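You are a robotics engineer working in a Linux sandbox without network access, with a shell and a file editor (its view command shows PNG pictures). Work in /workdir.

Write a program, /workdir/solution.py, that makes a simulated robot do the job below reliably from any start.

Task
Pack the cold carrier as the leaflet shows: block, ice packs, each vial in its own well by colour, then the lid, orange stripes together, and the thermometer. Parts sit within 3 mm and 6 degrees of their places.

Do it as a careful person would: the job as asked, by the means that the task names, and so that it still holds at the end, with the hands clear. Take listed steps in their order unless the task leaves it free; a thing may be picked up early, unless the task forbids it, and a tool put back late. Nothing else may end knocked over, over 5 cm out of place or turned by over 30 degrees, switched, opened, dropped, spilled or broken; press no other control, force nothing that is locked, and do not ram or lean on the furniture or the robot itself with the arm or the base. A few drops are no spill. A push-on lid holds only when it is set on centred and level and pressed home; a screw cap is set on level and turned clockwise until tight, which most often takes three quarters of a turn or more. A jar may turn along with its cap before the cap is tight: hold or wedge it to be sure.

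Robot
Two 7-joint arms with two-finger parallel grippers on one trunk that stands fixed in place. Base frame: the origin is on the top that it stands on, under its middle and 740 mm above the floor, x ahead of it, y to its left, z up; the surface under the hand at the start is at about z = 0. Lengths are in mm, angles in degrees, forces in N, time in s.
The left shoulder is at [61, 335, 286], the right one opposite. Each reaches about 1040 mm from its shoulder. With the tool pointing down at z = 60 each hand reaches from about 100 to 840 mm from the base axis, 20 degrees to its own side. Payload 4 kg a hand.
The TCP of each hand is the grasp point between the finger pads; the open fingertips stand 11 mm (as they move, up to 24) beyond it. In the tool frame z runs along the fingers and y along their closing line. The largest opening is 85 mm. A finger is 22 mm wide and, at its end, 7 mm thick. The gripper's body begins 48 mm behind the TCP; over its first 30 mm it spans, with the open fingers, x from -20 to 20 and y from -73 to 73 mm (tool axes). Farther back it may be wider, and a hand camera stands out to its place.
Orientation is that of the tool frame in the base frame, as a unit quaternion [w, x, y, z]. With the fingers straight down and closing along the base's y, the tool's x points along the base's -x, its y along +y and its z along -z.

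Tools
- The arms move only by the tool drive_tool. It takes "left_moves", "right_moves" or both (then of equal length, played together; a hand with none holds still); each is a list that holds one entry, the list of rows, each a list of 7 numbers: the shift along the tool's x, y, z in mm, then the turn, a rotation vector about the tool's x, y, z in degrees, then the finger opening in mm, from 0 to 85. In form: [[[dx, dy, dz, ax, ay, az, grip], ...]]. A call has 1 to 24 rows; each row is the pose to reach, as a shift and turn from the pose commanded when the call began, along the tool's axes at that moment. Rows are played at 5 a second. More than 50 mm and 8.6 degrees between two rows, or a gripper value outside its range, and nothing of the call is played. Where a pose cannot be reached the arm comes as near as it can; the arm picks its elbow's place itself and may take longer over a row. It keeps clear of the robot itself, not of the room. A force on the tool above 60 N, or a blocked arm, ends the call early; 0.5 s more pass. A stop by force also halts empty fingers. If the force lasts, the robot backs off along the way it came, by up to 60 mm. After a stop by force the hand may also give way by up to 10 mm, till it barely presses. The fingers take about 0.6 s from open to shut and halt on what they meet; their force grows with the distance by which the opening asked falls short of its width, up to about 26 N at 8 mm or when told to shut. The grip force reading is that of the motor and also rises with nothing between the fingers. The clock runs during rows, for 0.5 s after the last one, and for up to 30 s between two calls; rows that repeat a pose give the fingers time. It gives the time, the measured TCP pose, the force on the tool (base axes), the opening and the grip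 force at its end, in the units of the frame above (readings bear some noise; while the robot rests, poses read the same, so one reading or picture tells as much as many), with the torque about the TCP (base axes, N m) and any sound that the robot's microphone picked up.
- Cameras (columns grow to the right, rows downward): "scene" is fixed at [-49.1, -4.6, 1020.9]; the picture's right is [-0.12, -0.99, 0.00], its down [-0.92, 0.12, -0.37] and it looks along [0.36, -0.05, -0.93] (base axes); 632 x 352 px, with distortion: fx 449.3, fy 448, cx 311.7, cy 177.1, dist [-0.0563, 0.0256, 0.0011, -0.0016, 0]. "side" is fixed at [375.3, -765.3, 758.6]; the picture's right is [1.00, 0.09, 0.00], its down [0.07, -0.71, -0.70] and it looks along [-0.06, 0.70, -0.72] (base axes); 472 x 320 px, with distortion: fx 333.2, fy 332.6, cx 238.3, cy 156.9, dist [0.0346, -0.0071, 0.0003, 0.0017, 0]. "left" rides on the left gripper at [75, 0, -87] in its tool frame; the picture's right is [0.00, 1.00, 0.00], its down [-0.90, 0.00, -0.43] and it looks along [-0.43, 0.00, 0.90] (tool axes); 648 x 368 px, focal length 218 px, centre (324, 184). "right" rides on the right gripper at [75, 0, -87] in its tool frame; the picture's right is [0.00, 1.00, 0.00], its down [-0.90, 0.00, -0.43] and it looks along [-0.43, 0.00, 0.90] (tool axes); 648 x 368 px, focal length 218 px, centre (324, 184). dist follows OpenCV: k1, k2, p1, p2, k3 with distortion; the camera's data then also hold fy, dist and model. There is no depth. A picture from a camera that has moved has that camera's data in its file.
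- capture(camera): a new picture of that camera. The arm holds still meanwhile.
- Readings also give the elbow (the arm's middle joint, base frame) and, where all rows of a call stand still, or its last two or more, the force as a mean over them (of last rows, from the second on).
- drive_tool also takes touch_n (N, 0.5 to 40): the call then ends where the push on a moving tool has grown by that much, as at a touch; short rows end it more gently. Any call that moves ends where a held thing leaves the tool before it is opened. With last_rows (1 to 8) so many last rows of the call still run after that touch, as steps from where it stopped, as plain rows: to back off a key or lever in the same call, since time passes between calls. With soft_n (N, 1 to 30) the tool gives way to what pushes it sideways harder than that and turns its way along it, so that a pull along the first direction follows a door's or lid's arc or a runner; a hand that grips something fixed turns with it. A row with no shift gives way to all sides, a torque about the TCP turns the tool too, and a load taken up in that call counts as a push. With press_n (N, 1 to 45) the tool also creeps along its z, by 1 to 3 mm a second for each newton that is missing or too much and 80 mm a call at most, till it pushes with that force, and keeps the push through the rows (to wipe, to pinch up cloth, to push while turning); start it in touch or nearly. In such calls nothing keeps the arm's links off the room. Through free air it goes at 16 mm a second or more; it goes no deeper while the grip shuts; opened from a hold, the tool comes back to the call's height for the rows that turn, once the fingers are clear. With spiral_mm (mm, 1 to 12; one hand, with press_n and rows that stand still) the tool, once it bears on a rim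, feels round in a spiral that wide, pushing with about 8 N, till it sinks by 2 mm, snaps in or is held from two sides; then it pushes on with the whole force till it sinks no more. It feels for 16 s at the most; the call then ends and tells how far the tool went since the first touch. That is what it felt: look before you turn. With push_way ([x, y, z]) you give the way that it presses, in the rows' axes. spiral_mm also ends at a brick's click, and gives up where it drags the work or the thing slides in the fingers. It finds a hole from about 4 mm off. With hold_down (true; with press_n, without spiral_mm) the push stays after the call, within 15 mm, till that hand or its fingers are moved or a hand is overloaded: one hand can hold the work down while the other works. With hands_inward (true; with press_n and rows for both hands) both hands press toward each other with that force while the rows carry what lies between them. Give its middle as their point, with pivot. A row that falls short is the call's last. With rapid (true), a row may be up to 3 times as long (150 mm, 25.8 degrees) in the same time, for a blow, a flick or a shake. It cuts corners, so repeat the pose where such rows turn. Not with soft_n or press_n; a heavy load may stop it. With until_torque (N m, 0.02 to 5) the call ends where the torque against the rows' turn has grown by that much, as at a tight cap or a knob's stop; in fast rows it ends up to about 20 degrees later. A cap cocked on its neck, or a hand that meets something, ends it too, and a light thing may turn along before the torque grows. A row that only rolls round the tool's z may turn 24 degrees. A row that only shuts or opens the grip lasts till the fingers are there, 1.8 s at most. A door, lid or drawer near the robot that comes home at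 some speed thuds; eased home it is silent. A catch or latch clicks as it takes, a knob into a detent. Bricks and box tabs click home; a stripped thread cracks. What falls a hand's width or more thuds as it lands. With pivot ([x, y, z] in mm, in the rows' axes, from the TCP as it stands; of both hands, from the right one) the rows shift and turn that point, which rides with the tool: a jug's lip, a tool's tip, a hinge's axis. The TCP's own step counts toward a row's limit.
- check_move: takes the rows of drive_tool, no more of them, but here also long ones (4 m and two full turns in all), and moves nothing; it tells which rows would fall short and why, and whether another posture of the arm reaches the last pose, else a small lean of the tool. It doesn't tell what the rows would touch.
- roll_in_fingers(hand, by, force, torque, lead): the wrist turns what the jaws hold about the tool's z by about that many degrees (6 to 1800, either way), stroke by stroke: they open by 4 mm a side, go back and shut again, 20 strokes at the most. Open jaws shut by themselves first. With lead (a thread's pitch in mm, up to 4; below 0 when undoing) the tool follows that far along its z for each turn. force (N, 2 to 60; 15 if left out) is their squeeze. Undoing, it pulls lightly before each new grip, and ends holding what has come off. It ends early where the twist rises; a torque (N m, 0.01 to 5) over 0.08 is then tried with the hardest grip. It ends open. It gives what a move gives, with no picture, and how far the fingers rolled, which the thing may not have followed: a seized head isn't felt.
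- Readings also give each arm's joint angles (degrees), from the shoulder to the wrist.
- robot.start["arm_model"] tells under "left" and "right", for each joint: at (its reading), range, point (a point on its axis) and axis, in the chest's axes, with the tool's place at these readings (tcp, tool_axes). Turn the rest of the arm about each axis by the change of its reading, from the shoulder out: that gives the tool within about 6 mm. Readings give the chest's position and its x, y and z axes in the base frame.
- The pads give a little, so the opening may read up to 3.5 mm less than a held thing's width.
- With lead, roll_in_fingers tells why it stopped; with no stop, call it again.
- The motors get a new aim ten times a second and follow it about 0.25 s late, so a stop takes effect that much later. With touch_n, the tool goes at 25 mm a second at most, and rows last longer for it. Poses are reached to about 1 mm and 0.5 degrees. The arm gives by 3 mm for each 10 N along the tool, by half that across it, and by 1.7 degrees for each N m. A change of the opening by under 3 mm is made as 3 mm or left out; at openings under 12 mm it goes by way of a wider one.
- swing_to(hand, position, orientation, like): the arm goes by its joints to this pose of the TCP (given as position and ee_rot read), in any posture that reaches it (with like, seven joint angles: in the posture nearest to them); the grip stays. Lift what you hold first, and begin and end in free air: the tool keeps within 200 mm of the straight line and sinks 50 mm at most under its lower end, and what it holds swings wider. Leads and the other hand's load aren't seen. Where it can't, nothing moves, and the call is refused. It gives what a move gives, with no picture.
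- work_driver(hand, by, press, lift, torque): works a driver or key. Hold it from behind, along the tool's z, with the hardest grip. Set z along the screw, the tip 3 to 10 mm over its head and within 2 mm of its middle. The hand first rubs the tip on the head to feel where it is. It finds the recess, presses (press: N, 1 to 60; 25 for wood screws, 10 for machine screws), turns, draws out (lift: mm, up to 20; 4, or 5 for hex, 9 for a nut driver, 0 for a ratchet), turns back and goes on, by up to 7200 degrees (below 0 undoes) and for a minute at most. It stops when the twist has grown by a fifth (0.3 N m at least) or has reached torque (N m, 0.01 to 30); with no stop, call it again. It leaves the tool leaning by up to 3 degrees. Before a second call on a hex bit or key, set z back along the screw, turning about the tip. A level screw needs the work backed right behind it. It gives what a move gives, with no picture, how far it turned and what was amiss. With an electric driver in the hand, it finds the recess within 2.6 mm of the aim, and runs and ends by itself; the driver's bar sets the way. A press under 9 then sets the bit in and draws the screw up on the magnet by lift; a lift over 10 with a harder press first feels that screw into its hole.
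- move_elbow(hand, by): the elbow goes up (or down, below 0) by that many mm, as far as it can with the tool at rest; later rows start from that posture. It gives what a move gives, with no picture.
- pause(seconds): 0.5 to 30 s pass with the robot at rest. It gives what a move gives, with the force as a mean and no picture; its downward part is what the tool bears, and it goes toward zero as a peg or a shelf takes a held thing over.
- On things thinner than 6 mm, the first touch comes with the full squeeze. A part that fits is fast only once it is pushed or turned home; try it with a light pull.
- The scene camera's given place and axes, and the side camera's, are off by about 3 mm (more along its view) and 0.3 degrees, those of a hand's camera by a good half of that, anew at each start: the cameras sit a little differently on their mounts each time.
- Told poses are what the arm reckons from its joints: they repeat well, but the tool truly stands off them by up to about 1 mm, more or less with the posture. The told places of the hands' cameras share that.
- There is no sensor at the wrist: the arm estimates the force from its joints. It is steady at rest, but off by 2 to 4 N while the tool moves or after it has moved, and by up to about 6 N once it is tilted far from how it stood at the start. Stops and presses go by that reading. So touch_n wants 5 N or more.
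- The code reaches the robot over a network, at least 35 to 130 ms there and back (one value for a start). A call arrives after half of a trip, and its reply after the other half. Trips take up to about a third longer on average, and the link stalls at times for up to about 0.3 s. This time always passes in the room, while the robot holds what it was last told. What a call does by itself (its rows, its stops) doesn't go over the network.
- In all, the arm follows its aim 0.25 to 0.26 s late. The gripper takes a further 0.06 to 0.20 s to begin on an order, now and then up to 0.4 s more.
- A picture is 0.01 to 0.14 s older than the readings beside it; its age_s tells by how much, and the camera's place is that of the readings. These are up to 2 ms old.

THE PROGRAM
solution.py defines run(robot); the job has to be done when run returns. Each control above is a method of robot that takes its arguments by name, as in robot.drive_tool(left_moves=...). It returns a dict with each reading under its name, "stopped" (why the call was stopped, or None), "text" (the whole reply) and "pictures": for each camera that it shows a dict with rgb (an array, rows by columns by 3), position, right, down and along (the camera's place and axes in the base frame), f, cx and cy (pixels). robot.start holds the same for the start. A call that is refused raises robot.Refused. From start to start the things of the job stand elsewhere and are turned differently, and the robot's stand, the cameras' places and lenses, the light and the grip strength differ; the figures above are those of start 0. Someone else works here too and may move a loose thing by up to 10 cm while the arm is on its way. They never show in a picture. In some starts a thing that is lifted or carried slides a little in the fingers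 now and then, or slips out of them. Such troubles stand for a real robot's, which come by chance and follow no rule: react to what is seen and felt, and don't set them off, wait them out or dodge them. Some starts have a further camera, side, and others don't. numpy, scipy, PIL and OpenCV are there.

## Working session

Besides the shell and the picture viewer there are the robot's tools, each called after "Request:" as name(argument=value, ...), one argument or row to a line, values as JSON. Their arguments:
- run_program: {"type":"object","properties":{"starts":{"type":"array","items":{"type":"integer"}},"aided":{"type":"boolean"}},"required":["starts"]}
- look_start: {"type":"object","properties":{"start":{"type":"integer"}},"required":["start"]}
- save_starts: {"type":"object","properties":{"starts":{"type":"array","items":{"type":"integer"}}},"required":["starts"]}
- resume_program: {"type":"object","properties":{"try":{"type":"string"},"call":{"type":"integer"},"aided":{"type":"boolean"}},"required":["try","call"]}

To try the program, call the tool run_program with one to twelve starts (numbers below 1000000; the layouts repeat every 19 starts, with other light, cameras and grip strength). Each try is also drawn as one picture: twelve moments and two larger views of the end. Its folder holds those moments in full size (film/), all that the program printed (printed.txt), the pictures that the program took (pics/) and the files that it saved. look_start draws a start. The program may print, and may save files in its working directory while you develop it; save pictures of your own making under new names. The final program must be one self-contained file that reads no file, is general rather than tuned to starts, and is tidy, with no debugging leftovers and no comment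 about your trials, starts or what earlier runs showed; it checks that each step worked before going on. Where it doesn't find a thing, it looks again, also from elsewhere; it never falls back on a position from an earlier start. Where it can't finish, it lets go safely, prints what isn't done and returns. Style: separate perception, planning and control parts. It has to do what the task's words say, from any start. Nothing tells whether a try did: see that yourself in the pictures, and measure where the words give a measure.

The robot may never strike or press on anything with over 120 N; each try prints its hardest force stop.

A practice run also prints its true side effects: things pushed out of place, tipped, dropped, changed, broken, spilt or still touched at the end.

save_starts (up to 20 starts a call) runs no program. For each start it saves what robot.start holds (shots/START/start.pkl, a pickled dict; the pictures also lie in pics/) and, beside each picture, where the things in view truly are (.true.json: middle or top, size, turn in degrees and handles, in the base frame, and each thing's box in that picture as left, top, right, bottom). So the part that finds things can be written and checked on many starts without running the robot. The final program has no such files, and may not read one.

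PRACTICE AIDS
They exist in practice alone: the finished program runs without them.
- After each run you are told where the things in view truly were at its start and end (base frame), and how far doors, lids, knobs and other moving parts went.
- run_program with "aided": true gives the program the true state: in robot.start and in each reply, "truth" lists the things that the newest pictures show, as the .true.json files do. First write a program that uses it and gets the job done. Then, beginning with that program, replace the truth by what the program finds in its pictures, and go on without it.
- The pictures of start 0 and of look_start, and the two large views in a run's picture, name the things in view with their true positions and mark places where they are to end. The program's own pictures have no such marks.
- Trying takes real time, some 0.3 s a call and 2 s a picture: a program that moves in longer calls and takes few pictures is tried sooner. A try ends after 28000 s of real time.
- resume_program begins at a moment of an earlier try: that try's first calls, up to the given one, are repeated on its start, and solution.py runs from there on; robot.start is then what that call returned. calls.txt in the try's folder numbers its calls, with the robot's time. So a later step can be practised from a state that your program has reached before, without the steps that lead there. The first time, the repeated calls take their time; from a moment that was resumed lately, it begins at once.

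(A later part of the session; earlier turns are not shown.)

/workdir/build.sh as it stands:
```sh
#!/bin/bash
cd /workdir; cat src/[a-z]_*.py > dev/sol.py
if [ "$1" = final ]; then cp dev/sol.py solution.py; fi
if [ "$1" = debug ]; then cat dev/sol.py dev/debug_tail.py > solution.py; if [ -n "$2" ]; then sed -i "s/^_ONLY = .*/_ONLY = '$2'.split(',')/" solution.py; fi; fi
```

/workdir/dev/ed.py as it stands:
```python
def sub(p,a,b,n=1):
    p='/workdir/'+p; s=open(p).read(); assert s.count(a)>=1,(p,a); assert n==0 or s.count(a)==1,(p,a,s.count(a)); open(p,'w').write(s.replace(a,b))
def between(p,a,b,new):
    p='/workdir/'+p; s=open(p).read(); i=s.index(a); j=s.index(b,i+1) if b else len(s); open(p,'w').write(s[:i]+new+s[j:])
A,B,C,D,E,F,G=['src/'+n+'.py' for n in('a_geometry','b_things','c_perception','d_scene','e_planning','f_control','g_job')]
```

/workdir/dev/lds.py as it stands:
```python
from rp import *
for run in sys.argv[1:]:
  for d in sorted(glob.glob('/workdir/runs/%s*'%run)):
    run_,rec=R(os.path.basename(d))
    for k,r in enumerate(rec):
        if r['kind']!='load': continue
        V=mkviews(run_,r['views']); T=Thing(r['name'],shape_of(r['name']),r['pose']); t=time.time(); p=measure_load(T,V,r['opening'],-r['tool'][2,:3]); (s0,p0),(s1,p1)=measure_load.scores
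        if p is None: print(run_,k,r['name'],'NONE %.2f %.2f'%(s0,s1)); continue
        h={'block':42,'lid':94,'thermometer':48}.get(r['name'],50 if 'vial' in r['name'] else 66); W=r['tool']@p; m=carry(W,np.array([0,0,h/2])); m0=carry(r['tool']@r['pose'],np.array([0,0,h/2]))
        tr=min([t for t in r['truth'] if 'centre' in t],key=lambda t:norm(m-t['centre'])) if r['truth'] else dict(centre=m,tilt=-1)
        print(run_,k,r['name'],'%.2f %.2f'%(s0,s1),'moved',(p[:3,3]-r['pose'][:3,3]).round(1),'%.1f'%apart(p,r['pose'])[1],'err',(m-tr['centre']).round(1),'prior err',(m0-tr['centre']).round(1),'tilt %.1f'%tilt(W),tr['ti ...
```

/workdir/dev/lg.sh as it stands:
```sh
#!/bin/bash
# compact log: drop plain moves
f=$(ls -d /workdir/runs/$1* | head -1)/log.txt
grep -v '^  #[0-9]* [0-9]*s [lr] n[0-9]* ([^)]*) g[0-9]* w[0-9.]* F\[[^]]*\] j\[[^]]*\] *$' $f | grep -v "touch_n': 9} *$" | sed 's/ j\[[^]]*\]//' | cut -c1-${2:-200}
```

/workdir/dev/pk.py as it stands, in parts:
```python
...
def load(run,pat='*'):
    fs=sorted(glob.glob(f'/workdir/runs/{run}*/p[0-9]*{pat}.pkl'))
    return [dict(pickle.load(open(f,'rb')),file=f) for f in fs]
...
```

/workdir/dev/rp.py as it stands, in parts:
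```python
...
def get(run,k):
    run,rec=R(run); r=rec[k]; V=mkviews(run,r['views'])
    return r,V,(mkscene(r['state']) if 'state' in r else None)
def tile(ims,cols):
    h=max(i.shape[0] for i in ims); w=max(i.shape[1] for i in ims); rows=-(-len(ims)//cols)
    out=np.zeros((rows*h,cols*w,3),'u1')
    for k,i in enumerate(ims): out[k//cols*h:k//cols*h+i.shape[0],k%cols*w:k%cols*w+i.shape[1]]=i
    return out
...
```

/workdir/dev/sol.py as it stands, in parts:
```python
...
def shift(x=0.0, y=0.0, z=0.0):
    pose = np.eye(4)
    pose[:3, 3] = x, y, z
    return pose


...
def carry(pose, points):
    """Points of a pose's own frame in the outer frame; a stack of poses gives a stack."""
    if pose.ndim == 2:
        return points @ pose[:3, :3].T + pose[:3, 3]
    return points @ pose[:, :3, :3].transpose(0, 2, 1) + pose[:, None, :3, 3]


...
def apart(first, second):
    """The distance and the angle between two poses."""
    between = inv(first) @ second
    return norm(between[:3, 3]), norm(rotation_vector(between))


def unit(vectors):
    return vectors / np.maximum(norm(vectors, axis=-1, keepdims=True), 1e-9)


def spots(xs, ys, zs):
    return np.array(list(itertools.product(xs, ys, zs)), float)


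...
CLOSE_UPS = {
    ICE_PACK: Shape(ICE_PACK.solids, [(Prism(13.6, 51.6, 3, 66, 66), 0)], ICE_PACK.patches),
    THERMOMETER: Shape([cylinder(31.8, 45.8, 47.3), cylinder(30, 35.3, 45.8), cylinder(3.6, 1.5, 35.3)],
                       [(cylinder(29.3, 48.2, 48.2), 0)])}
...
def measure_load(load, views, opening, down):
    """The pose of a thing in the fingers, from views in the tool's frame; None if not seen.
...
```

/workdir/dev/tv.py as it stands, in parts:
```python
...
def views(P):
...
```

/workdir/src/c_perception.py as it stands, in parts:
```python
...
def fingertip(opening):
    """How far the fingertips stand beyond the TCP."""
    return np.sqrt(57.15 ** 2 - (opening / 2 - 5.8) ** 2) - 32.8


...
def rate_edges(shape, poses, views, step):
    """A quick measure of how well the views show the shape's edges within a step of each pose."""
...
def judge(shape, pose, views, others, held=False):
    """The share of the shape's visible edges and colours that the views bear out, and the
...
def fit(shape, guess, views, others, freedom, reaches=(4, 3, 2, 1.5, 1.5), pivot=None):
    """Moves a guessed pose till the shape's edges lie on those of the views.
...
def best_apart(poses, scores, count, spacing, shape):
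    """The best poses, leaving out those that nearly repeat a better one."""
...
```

View /workdir/view/rp.png

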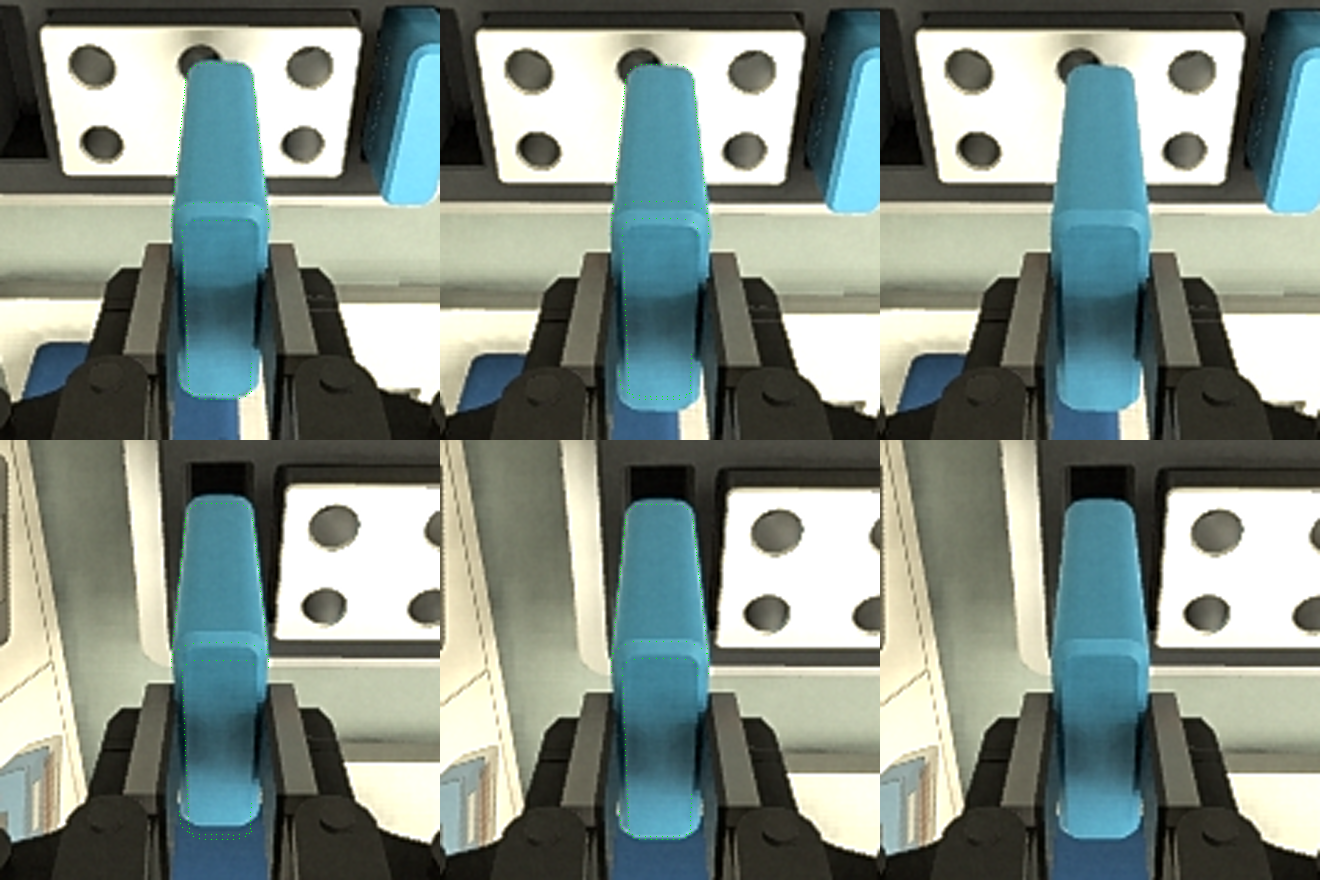

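```bash
cd /workdir/dev; export OMP_NUM_THREADS=1 OPENBLAS_NUM_THREADS=1; python3 - <<'E'
from ed import *
between(D,'def measure_load(','class Scene:','''def measure_load(load, views, opening, down):
    """The pose of a thing in the fingers, from views in the tool's frame; None if not seen.

    The pads fix it along their closing line. It can only turn about that line and slide on them,
    most likely in the direction down, and it may have done so just before the last view.
    """
    shape = CLOSE_UPS.get(load.shape, load.shape)
    pinch = np.array([0, 0, fingertip(opening) - 6])
    pivot = carry(inv(load.pose), pinch)
    down = unit(down * [1, 0, 1])
    across = np.cross([0, 1, 0], down)
    freedom = np.append(np.abs(down) + [0.1, 0.3, 0.1], [0.1, 0.8, 0.1])

    def oddness(aside, sunk, angle):
        return 0.015 * np.abs(aside) + np.maximum(0.002 * sunk, -0.01 * sunk) + 0.003 * np.abs(angle)

    def support(pose, view):
        edges, colour, _ = judge(shape, pose, [view], [], held=True)
        return edges * min(1, colour + 0.25)

    def rate(guess):
        pose = fit(shape, guess, views[-1:], [], freedom, (2.5, 2, 1.5, 1.5), pivot)
        slid = carry(pose, pivot) - pinch
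        earlier = max(support(pose, views[0]), support(load.pose, views[0]))
        return ((support(pose, views[-1]) + earlier) / 2
                - oddness(slid @ across, slid @ down, apart(pose, load.pose)[1]), pose)

    moves = spots(np.arange(-6, 6.1, 1.5), np.arange(-4.5, 15.1, 1.5), np.arange(-40, 41, 2.5))
    slides = np.tile(np.eye(4), (len(moves), 1, 1))
    slides[:, :3, :3] = Rotation.from_rotvec(moves[:, 2:] * [0, 1, 0], degrees=True).as_matrix()
    slides[:, :3, 3] = pinch + moves[:, :2] @ [across, down]
    slides = slides @ shift(*-pinch) @ load.pose
    scores = rate_edges(shape, slides, views[-1:], 1.5) - oddness(*moves.T)
    rated = [rate(guess) for guess in (load.pose, *best_apart(slides, scores, 10, 2, shape)[0])]
    score, pose = max(rated, key=lambda pair: pair[0])
    measure_load.scores = rated[0], max(rated[1:], key=lambda pair: pair[0])
    return pose if score > 0.12 else None


''')
E
cd ..; ./build.sh; cd dev; python3 lds.py 011 012; time python3 s3.py "range(2,14)" 59 66 67 69 | tail -60
```

```text
011_start0 16 block 0.11 0.68 moved [-0.1  0.   6.4] 0.3 err [ 0.7 -0.3  0.2] prior err [ 0.8 -0.2  6.6] tilt 0.4 0 0.1s
011_start0 21 first ice pack 0.54 0.56 moved [-0.6 -0.1 -0.1] 0.5 err [-0.3  0.1 -0.2] prior err [-0.4 -0.1 -0.3] tilt 0.6 1 0.1s
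011_start0 26 second ice pack 0.57 0.57 moved [ 0.1 -0.1  0.5] 0.1 err [-0.9 -0.3  0.1] prior err [-1.1 -0.3  0.6] tilt 0.3 1 0.1s
011_start0 38 green vial 0.49 0.49 moved [-0.2 -0.1  0.2] 0.3 err [ 0.3 -0.3  0.4] prior err [ 0.5 -0.3  0.6] tilt 0.3 0 0.1s
012_start0 16 block 0.61 0.61 moved [-0.1 -0.4 -0.4] 0.1 err [ 0.3  0.8 -0.1] prior err [ 0.3  0.4 -0.5] tilt 0.1 0 0.1s
012_start0 21 first ice pack 0.54 0.54 moved [-0.5 -0.2  0.4] 0.5 err [-0.6  0.2 -0.2] prior err [-0.7  0.   0.2] tilt 0.6 0 0.1s
012_start0 26 second ice pack 0.39 0.49 moved [1.9 0.  1.1] 0.1 err [-1.3 -2.   2.4] prior err [-1.3 -0.4  3.8] tilt 0.2 0 0.1s
012_start0 31 green vial 0.48 0.48 moved [-0.   0.   0.6] 0.0 err [ 0.1 -0.2  1.2] prior err [ 0.  -0.2  1.8] tilt 0.2 0 0.1s
012_start0 36 red vial 0.58 0.58 moved [-0.2 -0.3 -0.7] 0.2 err [0.2 0.2 0.1] prior err [ 0.4  0.  -0.6] tilt 0.3 1 0.2s
012_start0 41 white vial 0.40 0.40 moved [-0.   0.2 -0.3] 0.0 err [-0.1 -0.7  0.5] prior err [-0.2 -0.6  0.2] tilt 0.6 1 0.1s
012_start0 47 yellow vial 0.44 0.44 moved [-0.1  0.   0.4] 0.2 err [0.1 0.1 0. ] prior err [0.1 0.2 0.4] tilt 0.2 0 0.1s
012_start0 52 black vial 0.57 0.57 moved [-0.2  0.  -0.3] 0.2 err [-0.2 -0.3  1.2] prior err [-0.2 -0.2  0.9] tilt 0.6 0 0.1s
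012_start0 57 blue vial 0.48 0.48 moved [-0.  -0.  -0.3] 0.0 err [-0.5 -0.1  0.7] prior err [-0.5 -0.2  0.4] tilt 0.2 0 0.1s
012_start0 62 lid 0.61 0.61 moved [ 0.3 -0.1 -0. ] 0.1 err [-1.  -0.3  0.3] prior err [-1.2 -0.4  0.2] tilt 0.3 0 0.1s
012_start0 65 thermometer 0.29 0.37 moved [-6.2  0.1 -0.5] 7.8 err [ 0.6 -2.1 -2.1] prior err [ 0.5  0.6 -3.4] tilt 7.3 5 0.1s
59 29s VB ('vb', 0) base 64/37(2s) leaf 65/23(1s) lid 71/11(2s) ib 70/0(2s) vb 70/34(2s) block 64/36(3s) ice1 67/0(2s) ice0 63/0(1s) green 62/0(1s) red 59/0(1s) yellow 53/0(1s) black 60/3(1s) blue 61/6(1s) th 55/28(1s) white 38/19(7s)
66 30s VB ('vb', 0) base 60/28(1s) leaf 60/27(1s) lid 74/21(2s) ib 62/24(3s) vb 56/24(2s) block 65/33(3s) ice1 58/0(2s) ice0 55/-17(2s) green 54/0(1s) red 49/0(1s) yellow 50/0(1s) black 58/8(1s) blue 56/6(1s) th 47/22(1s) white 36/34(8s)
67 23s VB ('vb', 0) base 60/32(1s) leaf 66/31(1s) lid 75/17(2s) ib 69/31(2s) vb 65/26(2s) block 63/35(3s) ice1 63/0(2s) ice0 62/0(1s) green 49/0(1s) red 57/0(1s) yellow 49/0(1s) black 59/4(1s) blue 60/8(1s) th 51/22(3s) white 51/18(1s)
69 27s VB ('vb', 0) base 64/35(1s) leaf 63/30(1s) lid 73/11(1s) ib 68/0(2s) vb 65/0(2s) block 63/34(3s) ice1 66/0(2s) ice0 64/0(1s) green 52/0(1s) red 56/0(1s) yellow 57/0(1s) black 53/7(1s) blue 61/4(1s) th 40/26(7s) white 52/8(1s)
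real	1m51.497s
user	1m50.754s
sys	0m0.906s
```

```bash
cd /workdir/dev; export OMP_NUM_THREADS=1 OPENBLAS_NUM_THREADS=1; python3 - <<'E'
from ed import *
sub(D,"return 0.015 * np.abs(aside) + np.maximum(0.002 * sunk, -0.01 * sunk) + 0.003 * np.abs(angle)",
"return (np.minimum(0.025 * aside ** 2, 0.12) + np.maximum(0.002 * sunk, -0.01 * sunk)\n                + 0.003 * np.abs(angle))")
E
cd ..; ./build.sh; cd dev; python3 lds.py 011 012 | egrep "block|second|therm"; cd ..; ./build.sh debug lid,thermometer
```

```text
011_start0 16 block 0.11 0.68 moved [-0.1  0.   6.4] 0.3 err [ 0.7 -0.3  0.2] prior err [ 0.8 -0.2  6.6] tilt 0.4 0 0.1s
011_start0 26 second ice pack 0.57 0.57 moved [ 0.2 -0.1  0.5] 0.1 err [-0.9 -0.4  0.1] prior err [-1.1 -0.3  0.6] tilt 0.2 1 0.1s
012_start0 16 block 0.61 0.61 moved [-0.1 -0.4 -0.4] 0.1 err [ 0.3  0.8 -0.1] prior err [ 0.3  0.4 -0.5] tilt 0.1 0 0.1s
012_start0 26 second ice pack 0.39 0.49 moved [1.5 0.  2.8] 0.4 err [-1.3 -1.2  0.8] prior err [-1.3 -0.4  3.8] tilt 0.5 0 0.1s
012_start0 65 thermometer 0.29 0.37 moved [-6.2  0.1 -0.5] 7.8 err [ 0.6 -2.1 -2.1] prior err [ 0.5  0.6 -3.4] tilt 7.3 5 0.1s
```

Request:
run_program(
  starts=[0,2,3,10,11,12],
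  aided=true,
)

```text
start 0: the program ran to its end; ended at 165 s after 121 calls; force stops 0; side effects: none; picture: runs/014_start0/film.png
truly, at the start (base frame, mm): cold carrier base middle [408.0, -63.0, 26.0], turned 1.0 degrees; cold block middle [458.0, -204.0, 37.0], turned 87.0 degrees; cold carrier lid middle [447.0, 208.0, 63.0], turned -90.0 degrees; frozen vial middle [362.0, -233.0, 29.0], turned -90.0 degrees; frozen vial middle [362.0, -308.0, 29.0], turned -90.0 degrees; frozen vial middle [337.0, -446.0, 25.0], turned 2.0 degrees; frozen vial middle [297.0, -233.0, 29.0], turned -90.0 degrees; frozen vial middle [240.0, -323.0, 25.0], turned 106.0 degrees; frozen vial middle [251.0, -446.0, 25.0], turned -2.0 degrees; ice pack middle [307.0, 258.0, 37.0], turned -90.0 degrees; ice pack middle [307.0, 158.0, 37.0], turned -90.0 degrees; dial thermometer middle [462.0, -383.0, 28.0], turned -90.0 degrees; vial board middle [387.0, -308.0, 19.0], turned -90.0 degrees; ice pack board middle [387.0, 208.0, 8.0], turned -90.0 degrees; cold carrier leaflet middle [644.0, -50.0, 133.0], turned -90.0 degrees; teal t-shirt middle [404.0, 480.0, 49.0], its own corners (two of the hem, then the upper outer ends) [[413.0, 387.0, 10.0], [385.0, 490.0, 7.0], [534.0, 399.0, 17.0], [344.0, 412.0, 6.0]], the middle of its top edge [436.0, 589.0, 10.0], 12% lying open
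truly, at the end (base frame, mm): cold carrier base middle [408.0, -63.0, 26.0], turned 1.0 degrees; cold block middle [458.0, -204.0, 37.0], turned 87.0 degrees; cold carrier lid middle [409.0, -63.0, 89.0], turned 1.0 degrees; frozen vial middle [362.0, -233.0, 29.0], turned -90.0 degrees; frozen vial middle [362.0, -308.0, 29.0], turned -90.0 degrees; frozen vial middle [337.0, -446.0, 25.0], turned 2.0 degrees; frozen vial middle [297.0, -233.0, 29.0], turned -90.0 degrees; frozen vial middle [240.0, -323.0, 25.0], turned 106.0 degrees; frozen vial middle [251.0, -446.0, 25.0], turned -2.0 degrees; ice pack middle [307.0, 258.0, 37.0], turned -90.0 degrees; ice pack middle [307.0, 158.0, 37.0], turned -90.0 degrees; dial thermometer middle [465.0, -28.0, 102.0], turned -1.0 degrees; teal t-shirt middle [404.0, 480.0, 49.0], its own corners (two of the hem, then the upper outer ends) [[413.0, 387.0, 10.0], [385.0, 490.0, 7.0], [534.0, 399.0, 17.0], [344.0, 412.0, 6.0]], the middle of its top edge [436.0, 589.0, 10.0], 12% lying open; laundry basket middle [427.0, 488.0, 43.0], turned 0.0 degrees; vial board middle [387.0, -308.0, 19.0], turned -90.0 degrees
The carrier is packed.
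calls 121 time 164.7 cpu 35

start 2: the program ran to its end; ended at 9 s after 12 calls; force stops 0; side effects: none; picture: runs/014_start2/film.png
truly, at the start (base frame, mm): cold carrier base middle [422.0, 193.0, 26.0], turned -2.0 degrees; cold block middle [450.0, -43.0, 37.0], turned 138.0 degrees; cold carrier lid middle [446.0, 419.0, 63.0], turned -91.0 degrees; frozen vial middle [362.0, -33.0, 29.0], turned -90.0 degrees; frozen vial middle [362.0, -108.0, 29.0], turned -90.0 degrees; frozen vial middle [362.0, -183.0, 29.0], turned -90.0 degrees; frozen vial middle [297.0, -33.0, 29.0], turned -90.0 degrees; frozen vial middle [222.0, -98.0, 6.0], turned 101.0 degrees; frozen vial middle [196.0, -181.0, 25.0], turned -135.0 degrees; ice pack middle [307.0, 471.0, 37.0], turned -91.0 degrees; ice pack middle [306.0, 371.0, 37.0], turned -91.0 degrees; dial thermometer middle [390.0, -278.0, 24.0], turned 44.0 degrees; ice pack board middle [386.0, 420.0, 8.0], turned -91.0 degrees; teal t-shirt middle [404.0, 680.0, 49.0], its own corners (two of the hem, then the upper outer ends) [[413.0, 587.0, 10.0], [385.0, 690.0, 7.0], [534.0, 599.0, 17.0], [344.0, 612.0, 6.0]], the middle of its top edge [436.0, 789.0, 10.0], 12% lying open; vial board middle [387.0, -108.0, 19.0], turned -90.0 degrees; laundry basket middle [427.0, 688.0, 43.0], turned 0.0 degrees
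truly, at the end (base frame, mm): cold carrier base middle [422.0, 193.0, 26.0], turned -2.0 degrees; cold block middle [450.0, -43.0, 37.0], turned 138.0 degrees; cold carrier lid middle [446.0, 419.0, 63.0], turned -91.0 degrees; frozen vial middle [362.0, -33.0, 29.0], turned -90.0 degrees; frozen vial middle [362.0, -108.0, 29.0], turned -90.0 degrees; frozen vial middle [362.0, -183.0, 29.0], turned -90.0 degrees; frozen vial middle [297.0, -33.0, 29.0], turned -90.0 degrees; frozen vial middle [222.0, -98.0, 6.0], turned 101.0 degrees; frozen vial middle [196.0, -181.0, 25.0], turned -135.0 degrees; ice pack middle [307.0, 471.0, 37.0], turned -91.0 degrees; ice pack middle [306.0, 371.0, 37.0], turned -91.0 degrees; dial thermometer middle [390.0, -278.0, 24.0], turned 44.0 degrees; teal t-shirt middle [404.0, 680.0, 49.0], its own corners (two of the hem, then the upper outer ends) [[413.0, 587.0, 10.0], [385.0, 690.0, 7.0], [534.0, 599.0, 17.0], [344.0, 612.0, 6.0]], the middle of its top edge [436.0, 789.0, 10.0], 12% lying open; laundry basket middle [427.0, 688.0, 43.0], turned 0.0 degrees; ice pack board middle [386.0, 420.0, 8.0], turned -91.0 degrees; vial board middle [387.0, -108.0, 19.0], turned -90.0 degrees
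Stopped: the right hand has no way to [480. -40. 300.]. Not done: lid, thermometer.
calls 12 time 9.2 cpu 1

start 3: the program ran to its end; ended at 9 s after 12 calls; force stops 0; side effects: none; picture: runs/014_start3/film.png
truly, at the start (base frame, mm): cold carrier base middle [324.0, -65.0, 26.0], turned 7.0 degrees; cold block middle [435.0, -230.0, 37.0], turned 78.0 degrees; cold carrier lid middle [440.0, 214.0, 63.0], turned -90.0 degrees; frozen vial middle [362.0, -233.0, 29.0], turned -90.0 degrees; frozen vial middle [362.0, -308.0, 29.0], turned -90.0 degrees; frozen vial middle [362.0, -383.0, 29.0], turned -90.0 degrees; frozen vial middle [297.0, -233.0, 29.0], turned -90.0 degrees; frozen vial middle [297.0, -308.0, 29.0], turned -90.0 degrees; frozen vial middle [344.0, -447.0, 25.0], turned 108.0 degrees; ice pack middle [300.0, 264.0, 37.0], turned -90.0 degrees; ice pack middle [300.0, 164.0, 37.0], turned -90.0 degrees; dial thermometer middle [540.0, -506.0, 24.0], turned 20.0 degrees; ice pack board middle [380.0, 214.0, 8.0], turned -90.0 degrees; cold carrier leaflet middle [644.0, -50.0, 133.0], turned -90.0 degrees; vial board middle [387.0, -308.0, 19.0], turned -90.0 degrees
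truly, at the end (base frame, mm): cold carrier base middle [324.0, -65.0, 26.0], turned 7.0 degrees; cold block middle [435.0, -230.0, 37.0], turned 78.0 degrees; cold carrier lid middle [440.0, 214.0, 63.0], turned -90.0 degrees; frozen vial middle [362.0, -233.0, 29.0], turned -90.0 degrees; frozen vial middle [362.0, -308.0, 29.0], turned -90.0 degrees; frozen vial middle [362.0, -383.0, 29.0], turned -90.0 degrees; frozen vial middle [297.0, -233.0, 29.0], turned -90.0 degrees; frozen vial middle [297.0, -308.0, 29.0], turned -90.0 degrees; frozen vial middle [344.0, -447.0, 25.0], turned 108.0 degrees; ice pack middle [300.0, 264.0, 37.0], turned -90.0 degrees; ice pack middle [300.0, 164.0, 37.0], turned -90.0 degrees; dial thermometer middle [540.0, -506.0, 24.0], turned 20.0 degrees; teal t-shirt middle [404.0, 480.0, 49.0], its own corners (two of the hem, then the upper outer ends) [[413.0, 387.0, 10.0], [385.0, 490.0, 7.0], [534.0, 399.0, 17.0], [344.0, 412.0, 6.0]], the middle of its top edge [436.0, 589.0, 10.0], 12% lying open; laundry basket middle [427.0, 488.0, 43.0], turned 0.0 degrees; vial board middle [387.0, -308.0, 19.0], turned -90.0 degrees
Stopped: the right hand has no way to [480. -40. 300.]. Not done: lid, thermometer.
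calls 12 time 9.1 cpu 1

start 10: the program ran to its end; ended at 120 s after 115 calls; force stops 0; side effects: none; picture: runs/014_start10/film.png
truly, at the start (base frame, mm): cold carrier base middle [373.0, 193.0, 26.0], turned -7.0 degrees; cold block middle [455.0, -27.0, 37.0], turned 118.0 degrees; cold carrier lid middle [497.0, 452.0, 63.0], turned -178.0 degrees; frozen vial middle [353.0, -31.0, 29.0], turned -89.0 degrees; frozen vial middle [354.0, -106.0, 29.0], turned -89.0 degrees; frozen vial middle [417.0, -255.0, 25.0], turned -22.0 degrees; frozen vial middle [288.0, -32.0, 29.0], turned -89.0 degrees; frozen vial middle [289.0, -107.0, 29.0], turned -89.0 degrees; frozen vial middle [364.0, -259.0, 25.0], turned -147.0 degrees; ice pack middle [300.0, 470.0, 37.0], turned -90.0 degrees; ice pack middle [301.0, 370.0, 37.0], turned -90.0 degrees; dial thermometer middle [595.0, -79.0, 16.0], turned -86.0 degrees; vial board middle [379.0, -106.0, 19.0], turned -89.0 degrees; teal t-shirt middle [404.0, 680.0, 49.0], its own corners (two of the hem, then the upper outer ends) [[413.0, 587.0, 10.0], [385.0, 690.0, 7.0], [534.0, 599.0, 17.0], [344.0, 612.0, 6.0]], the middle of its top edge [436.0, 789.0, 10.0], 12% lying open; ice pack board middle [380.0, 421.0, 8.0], turned -90.0 degrees; cold carrier leaflet middle [644.0, 150.0, 133.0], turned -90.0 degrees
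truly, at the end (base frame, mm): cold carrier base middle [373.0, 193.0, 26.0], turned -7.0 degrees; cold block middle [455.0, -27.0, 37.0], turned 118.0 degrees; cold carrier lid middle [373.0, 193.0, 89.0], turned -7.0 degrees; frozen vial middle [353.0, -31.0, 29.0], turned -89.0 degrees; frozen vial middle [354.0, -106.0, 29.0], turned -89.0 degrees; frozen vial middle [417.0, -255.0, 25.0], turned -22.0 degrees; frozen vial middle [288.0, -32.0, 29.0], turned -89.0 degrees; frozen vial middle [289.0, -107.0, 29.0], turned -89.0 degrees; frozen vial middle [364.0, -259.0, 25.0], turned -147.0 degrees; ice pack middle [300.0, 470.0, 37.0], turned -90.0 degrees; ice pack middle [301.0, 370.0, 37.0], turned -90.0 degrees; dial thermometer middle [595.0, -79.0, 16.0], turned -86.0 degrees; cold carrier leaflet middle [644.0, 150.0, 133.0], turned -90.0 degrees; vial board middle [379.0, -106.0, 19.0], turned -89.0 degrees; ice pack board middle [380.0, 421.0, 8.0], turned -90.0 degrees
Trying again: the left hand has no way to [330. 560. 320.].
Trying again: the left hand has no way to [330. 560. 320.].
Trying again: the left hand has no way to [330. 560. 320.].
Trying again: the left hand has no way to [330. 560. 320.].
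Trying again: the left hand has no way to [330. 560. 320.].
Trying again: the left hand has no way to [330. 560. 320.].
Trying again: the left hand has no way to [330. 560. 320.].
Trying again: the left hand has no way to [330. 560. 320.].
Trying again: the left hand has no way to [330. 560. 320.].
Stopped: the thermometer won't go in. Not done: thermometer.
calls 115 time 119.9 cpu 40

start 11: the program ran to its end; ended at 13 s after 10 calls; force stops 0; side effects: none; picture: runs/014_start11/film.png
truly, at the start (base frame, mm): cold carrier base middle [373.0, -60.0, 26.0], turned -158.0 degrees; cold block middle [436.0, -237.0, 37.0], turned 85.0 degrees; cold carrier lid middle [422.0, 223.0, 63.0], turned -99.0 degrees; frozen vial middle [362.0, -233.0, 29.0], turned -90.0 degrees; frozen vial middle [362.0, -308.0, 29.0], turned -90.0 degrees; frozen vial middle [373.0, -456.0, 25.0], turned -86.0 degrees; frozen vial middle [297.0, -233.0, 29.0], turned -90.0 degrees; frozen vial middle [238.0, -320.0, 25.0], turned -66.0 degrees; frozen vial middle [297.0, -383.0, 29.0], turned -90.0 degrees; ice pack middle [297.0, 237.0, 37.0], turned -85.0 degrees; ice pack middle [305.0, 137.0, 37.0], turned -85.0 degrees; dial thermometer middle [524.0, -449.0, 16.0], turned -97.0 degrees; vial board middle [387.0, -308.0, 19.0], turned -90.0 degrees; cold carrier leaflet middle [644.0, -50.0, 133.0], turned -90.0 degrees; ice pack board middle [381.0, 194.0, 8.0], turned -85.0 degrees
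truly, at the end (base frame, mm): cold carrier base middle [373.0, -60.0, 26.0], turned -158.0 degrees; cold block middle [436.0, -237.0, 37.0], turned 85.0 degrees; cold carrier lid middle [422.0, 223.0, 63.0], turned -99.0 degrees; frozen vial middle [362.0, -233.0, 29.0], turned -90.0 degrees; frozen vial middle [362.0, -308.0, 29.0], turned -90.0 degrees; frozen vial middle [373.0, -456.0, 25.0], turned -86.0 degrees; frozen vial middle [297.0, -233.0, 29.0], turned -90.0 degrees; frozen vial middle [238.0, -320.0, 25.0], turned -66.0 degrees; frozen vial middle [297.0, -383.0, 29.0], turned -90.0 degrees; ice pack middle [297.0, 237.0, 37.0], turned -85.0 degrees; ice pack middle [305.0, 137.0, 37.0], turned -85.0 degrees; dial thermometer middle [524.0, -449.0, 16.0], turned -97.0 degrees; teal t-shirt middle [404.0, 480.0, 49.0], its own corners (two of the hem, then the upper outer ends) [[413.0, 387.0, 10.0], [385.0, 490.0, 7.0], [534.0, 399.0, 17.0], [344.0, 412.0, 6.0]], the middle of its top edge [436.0, 589.0, 10.0], 12% lying open; laundry basket middle [427.0, 488.0, 43.0], turned 0.0 degrees; vial board middle [387.0, -308.0, 19.0], turned -90.0 degrees
Stopped: the right hand has no way to [480. -40. 300.]. Not done: lid, thermometer.
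calls 10 time 13.1 cpu 1

start 12: the program ran to its end; ended at 14 s after 10 calls; force stops 0; side effects: none; picture: runs/014_start12/film.png
truly, at the start (base frame, mm): cold carrier base middle [428.0, 188.0, 26.0], turned 177.0 degrees; cold block middle [443.0, -26.0, 37.0], turned 15.0 degrees; cold carrier lid middle [526.0, 439.0, 63.0], turned -3.0 degrees; frozen vial middle [362.0, -33.0, 29.0], turned -90.0 degrees; frozen vial middle [362.0, -108.0, 29.0], turned -90.0 degrees; frozen vial middle [350.0, -260.0, 25.0], turned 141.0 degrees; frozen vial middle [297.0, -33.0, 29.0], turned -90.0 degrees; frozen vial middle [297.0, -108.0, 29.0], turned -90.0 degrees; frozen vial middle [297.0, -183.0, 29.0], turned -90.0 degrees; ice pack middle [307.0, 458.0, 37.0], turned -90.0 degrees; ice pack middle [307.0, 358.0, 37.0], turned -90.0 degrees; dial thermometer middle [530.0, -194.0, 19.0], turned -53.0 degrees; teal t-shirt middle [404.0, 680.0, 49.0], its own corners (two of the hem, then the upper outer ends) [[413.0, 587.0, 10.0], [385.0, 690.0, 7.0], [534.0, 599.0, 17.0], [344.0, 612.0, 6.0]], the middle of its top edge [436.0, 789.0, 10.0], 12% lying open; laundry basket middle [427.0, 688.0, 43.0], turned 0.0 degrees; ice pack board middle [387.0, 408.0, 8.0], turned -90.0 degrees; vial board middle [387.0, -108.0, 19.0], turned -90.0 degrees
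truly, at the end (base frame, mm): cold carrier base middle [428.0, 188.0, 26.0], turned 177.0 degrees; cold block middle [443.0, -26.0, 37.0], turned 15.0 degrees; cold carrier lid middle [526.0, 439.0, 63.0], turned -3.0 degrees; frozen vial middle [362.0, -33.0, 29.0], turned -90.0 degrees; frozen vial middle [362.0, -108.0, 29.0], turned -90.0 degrees; frozen vial middle [350.0, -260.0, 25.0], turned 141.0 degrees; frozen vial middle [297.0, -33.0, 29.0], turned -90.0 degrees; frozen vial middle [297.0, -108.0, 29.0], turned -90.0 degrees; frozen vial middle [297.0, -183.0, 29.0], turned -90.0 degrees; ice pack middle [307.0, 458.0, 37.0], turned -90.0 degrees; ice pack middle [307.0, 358.0, 37.0], turned -90.0 degrees; dial thermometer middle [530.0, -194.0, 19.0], turned -53.0 degrees; teal t-shirt middle [404.0, 680.0, 49.0], its own corners (two of the hem, then the upper outer ends) [[413.0, 587.0, 10.0], [385.0, 690.0, 7.0], [534.0, 599.0, 17.0], [344.0, 612.0, 6.0]], the middle of its top edge [436.0, 789.0, 10.0], 12% lying open; laundry basket middle [427.0, 688.0, 43.0], turned 0.0 degrees; ice pack board middle [387.0, 408.0, 8.0], turned -90.0 degrees
Stopped: the right hand has no way to [480. -40. 300.]. Not done: lid, thermometer.
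calls 10 time 13.9 cpu 1
```

```bash
cd /workdir; for s in 2 11; do cut -c1-330 runs/014_start$s/log.txt; done; tail -32 runs/014_start10/log.txt | head -14 | cut -c1-330; dev/lg.sh 014_start0 | tail -32
```

```text
  #2 5s l n23 (342.7,545.6,320.0 l0 y-158) g85 w85.0 F[2, -2, 1] j[-18, 7, 22, 97, -3, 77, 18] 
  #3 7s l n4 (330.1,560.5,320.0 l0 y-180) g85 w85.0 F[1, -3, 0] j[-22, 6, 22, 98, -3, 76, 44] 
  #4 check: right hand would fall short: row 13 (row 13: joint 6, 7 at its end (1 is at the shoulder); short by 8.0 mm and 103.0 degrees; another posture of the arm reaches the last pose)
  #5 check: right hand would fall short: row 13, 14 (row 13: joint 6, 7 at its end (1 is at the shoulder); short by 26.0 mm and 101.0 degrees; another posture of the arm reaches the last pose)
  #6 check: right hand would fall short: row 14, 15 (row 14: joint 6, 7 at its end (1 is at the shoulder); short by 2.0 mm and 108.0 degrees; another posture of the arm reaches the last pose)
  #7 check: right hand would fall short: row 14, 15, 16 (row 14: joint 6, 7 at its end (1 is at the shoulder); short by 14.0 mm and 98.0 degrees; another posture of the arm reaches the last pose)
!! MISHAP the right hand has no way to [480. -40. 300.]
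== leave 
== recover 
  #8 check: right hand would fall short: row 13 (row 13: joint 6, 7 at its end (1 is at the shoulder); short by 4.0 mm and 155.0 degrees; another posture of the arm reaches the last pose)
  #9 check: right hand would fall short: row 13, 14, 15, 16, 17 (row 13: joint 6, 7 at its end (1 is at the shoulder); short by 17.0 mm and 105.0 degrees; another posture of the arm reaches the last pose)
  #10 check: right hand would fall short: row 14 (row 14: joint 6, 7 at its end (1 is at the shoulder); short by 12.0 mm and 156.0 degrees; another posture of the arm reaches the last pose)
  #11 check: right hand would fall short: row 14, 15, 16, 17, 18 (row 14: joint 6, 7 at its end (1 is at the shoulder); short by 17.0 mm and 108.0 degrees; another posture of the arm reaches the last pose)
!! MISHAP the right hand has no way to [ 330. -560.  320.]
  #12 9s r n6 (374.3,30.6,430.2 l0 y-0) g85 w85.0 F[0, 0, 0] j[48, 24, -2, 53, 1, 103, 131] 
  #2 5s l n23 (330.7,540.0,346.8 l0 y173) g85 w85.2 F[-1, 0, 0] j[-14, 4, 26, 95, -2, 81, 48] 
  #3 7s l n4 (330.3,560.2,320.0 l0 y-180) g85 w85.2 F[0, -1, 1] j[-16, 7, 28, 98, -3, 77, 45] 
  #4 check: right hand would fall short: row 14 (row 14: joint 6, 7 at its end (1 is at the shoulder); short by 4.0 mm and 102.0 degrees; another posture of the arm reaches the last pose)
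  #5 check: right hand would fall short: row 14, 15, 16 (row 14: joint 6, 7 at its end (1 is at the shoulder); short by 19.0 mm and 95.0 degrees; another posture of the arm reaches the last pose)
  #6 check: right hand would fall short: row 15 (row 15: joint 6, 7 at its end (1 is at the shoulder); short by 10.0 mm and 103.0 degrees; another posture of the arm reaches the last pose)
  #7 check: right hand would fall short: row 15, 16, 17 (row 15: joint 6, 7 at its end (1 is at the shoulder); short by 19.0 mm and 97.0 degrees; another posture of the arm reaches the last pose)
!! MISHAP the right hand has no way to [480. -40. 300.]
== leave 
== recover 
  #9 12s r n23 (340.9,-537.1,319.7 l0 y-166) g85 w85.2 F[0, 1, 1] j[-72, 9, -40, 97, 6, 77, 44] 
  #10 13s r n3 (330.2,-560.1,319.8 l0 y180) g85 w85.2 F[0, -1, 0] j[-72, 9, -37, 96, 6, 77, 34] 
  #98 check: left hand would fall short: row 16, 17, 18, 19, 20 (row 16: joint 6, 7 at its end (1 is at the shoulder); short by 7.0 mm and 110.0 degrees; another posture of the arm reaches the last pose)
!! MISHAP the left hand has no way to [330. 560. 320.]
== recover 
== carry_out thermometer
  #99 check: left hand would fall short: row 16 (row 16: joint 6, 7 at its end (1 is at the shoulder); short by 15.0 mm and 148.0 degrees; another posture of the arm reaches the last pose)
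  #100 check: left hand would fall short: row 16, 17, 18, 19 (row 16: joint 6, 7 at its end (1 is at the shoulder); short by 6.0 mm and 109.0 degrees; another posture of the arm reaches the last pose)
  #101 check: left hand would fall short: row 16, 17 (row 16: joint 6, 7 at its end (1 is at the shoulder); short by 16.0 mm and 150.0 degrees; another posture of the arm reaches the last pose)
  #102 check: left hand would fall short: row 16, 17, 18, 19, 20 (row 16: joint 6, 7 at its end (1 is at the shoulder); short by 7.0 mm and 110.0 degrees; another posture of the arm reaches the last pose)
!! MISHAP the left hand has no way to [330. 560. 320.]
== recover 
== carry_out thermometer
  #103 check: left hand would fall short: row 16 (row 16: joint 6, 7 at its end (1 is at the shoulder); short by 15.0 mm and 148.0 degrees; another posture of the arm reaches the last pose)
  #104 check: left hand would fall short: row 16, 17, 18, 19 (row 16: joint 6, 7 at its end (1 is at the shoulder); short by 6.0 mm and 109.0 degrees; another posture of the arm reaches the last pose)
  #105 check: left hand would fall short: row 16, 17 (row 16: joint 6, 7 at its end (1 is at the shoulder); short by 16.0 mm and 150.0 degrees; another posture of the arm reaches the last pose)
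  #63 92s l n5 (407.2,-62.4,152.9 l0 y-179) g0 w16.0 F[0, -2, 0] {'touch_n': 7}
  #64 94s l n9 (408.7,-63.2,140.1 l0 y-179) g0 w16.0 F[0, -1, 1] {'touch_n': 7} STOP row 7 (left hand): touch
  #65 96s l n6 (408.8,-63.4,140.1 l0 y-179) g0 w16.0 F[-3, 3, 19] {'press_n': 20}
  #66 98s l n6 (408.6,-63.1,140.1 l0 y-179) g0 w16.0 F[-1, -1, 2] {'press_n': 4}
== let_go left 
== verify left lid
find[18] lid ok 0.77/0.00 hint 0.77 [407.5,-63.5,88.3 t0.1 y0.6] err(-1.5,-0.5,-0.7) true t0 y1.0  0.1s
== carry_out thermometer
== inspect right thermometer  
find[19] thermometer ok 0.73/0.46 hint 0.72 [460.8,-383.2,27.7 t0.0 y-89.4] err(-1.2,-0.2,-0.3) true t0 y-90.0 needle -89.9 0.4s
== pick right thermometer c9 pick(460.8,-383.2,62.5 l0 y-179) place(463.2,-29.0,138.0 l0 y-89) o54/46
== insert right thermometer
load[20] kept 0.41 slid 0.44 foot moved [ 2.7 -0.1 -1.6] turn [ 0.   3.6 -0. ] [462.5,-28.4,164.4 t3.6 y0.4] err(-0.5,-0.4,0.4) true t0 y-8.0 0.1s
find[21] lid ok 0.79/0.42 hint 0.79 [408.5,-63.3,89.1 t0.0 y0.7] err(-0.5,-0.3,0.1) true t0 y1.0  0.9s
   place (464.2,-27.4,137.6 l4 y-89)
  #93 131s r n6 (464.7,-27.6,185.2 l3 y-89) g0 w31.5 F[-1, -2, 2] {'touch_n': 7}
  #94 132s r n4 (464.5,-27.7,175.7 l3 y-89) g0 w31.5 F[1, -2, 0] {'touch_n': 7}
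  #95 136s r n18 (464.2,-27.1,136.9 l3 y-89) g0 w31.5 F[-1, -3, 1] {'touch_n': 7} STOP row 16 (right hand): touch
== let_go right 
== verify right thermometer
find[22] lid ok 0.76/0.13 hint 0.76 [408.8,-63.2,88.9 t0.1 y0.7] err(-0.2,-0.2,-0.1) true t0 y1.0  0.6s
find[23] thermometer ok 0.60/0.00 hint 0.60 [463.5,-26.0,104.9 t0.0 y-6.8] err(-0.5,2.0,2.9) true t0 y-8.0 needle -7.5 0.1s
== carry_out thermometer
== inspect right thermometer  
find[24] thermometer ok 0.58/0.44 hint 0.58 [464.1,-27.8,103.4 t0.0 y-6.5] err(0.1,0.2,1.4) true t0 y-8.0 needle -7.2 0.4s
== pick right thermometer c11 pick(464.1,-27.8,138.3 l0 y-141) place(464.4,-28.5,138.5 l0 y-134) o54/46
== let_go right 
== verify right thermometer
find[25] lid ok 0.81/0.10 hint 0.81 [408.7,-63.1,89.1 t0.0 y0.8] err(-0.3,-0.1,0.1) true t0 y1.0  0.6s
find[26] thermometer ok 0.67/0.00 hint 0.67 [462.9,-29.4,103.5 t7.8 y0.5] err(-2.1,-1.4,1.5) true t0 y-1.0 needle -0.3 0.1s
== leave 
== recover 
```

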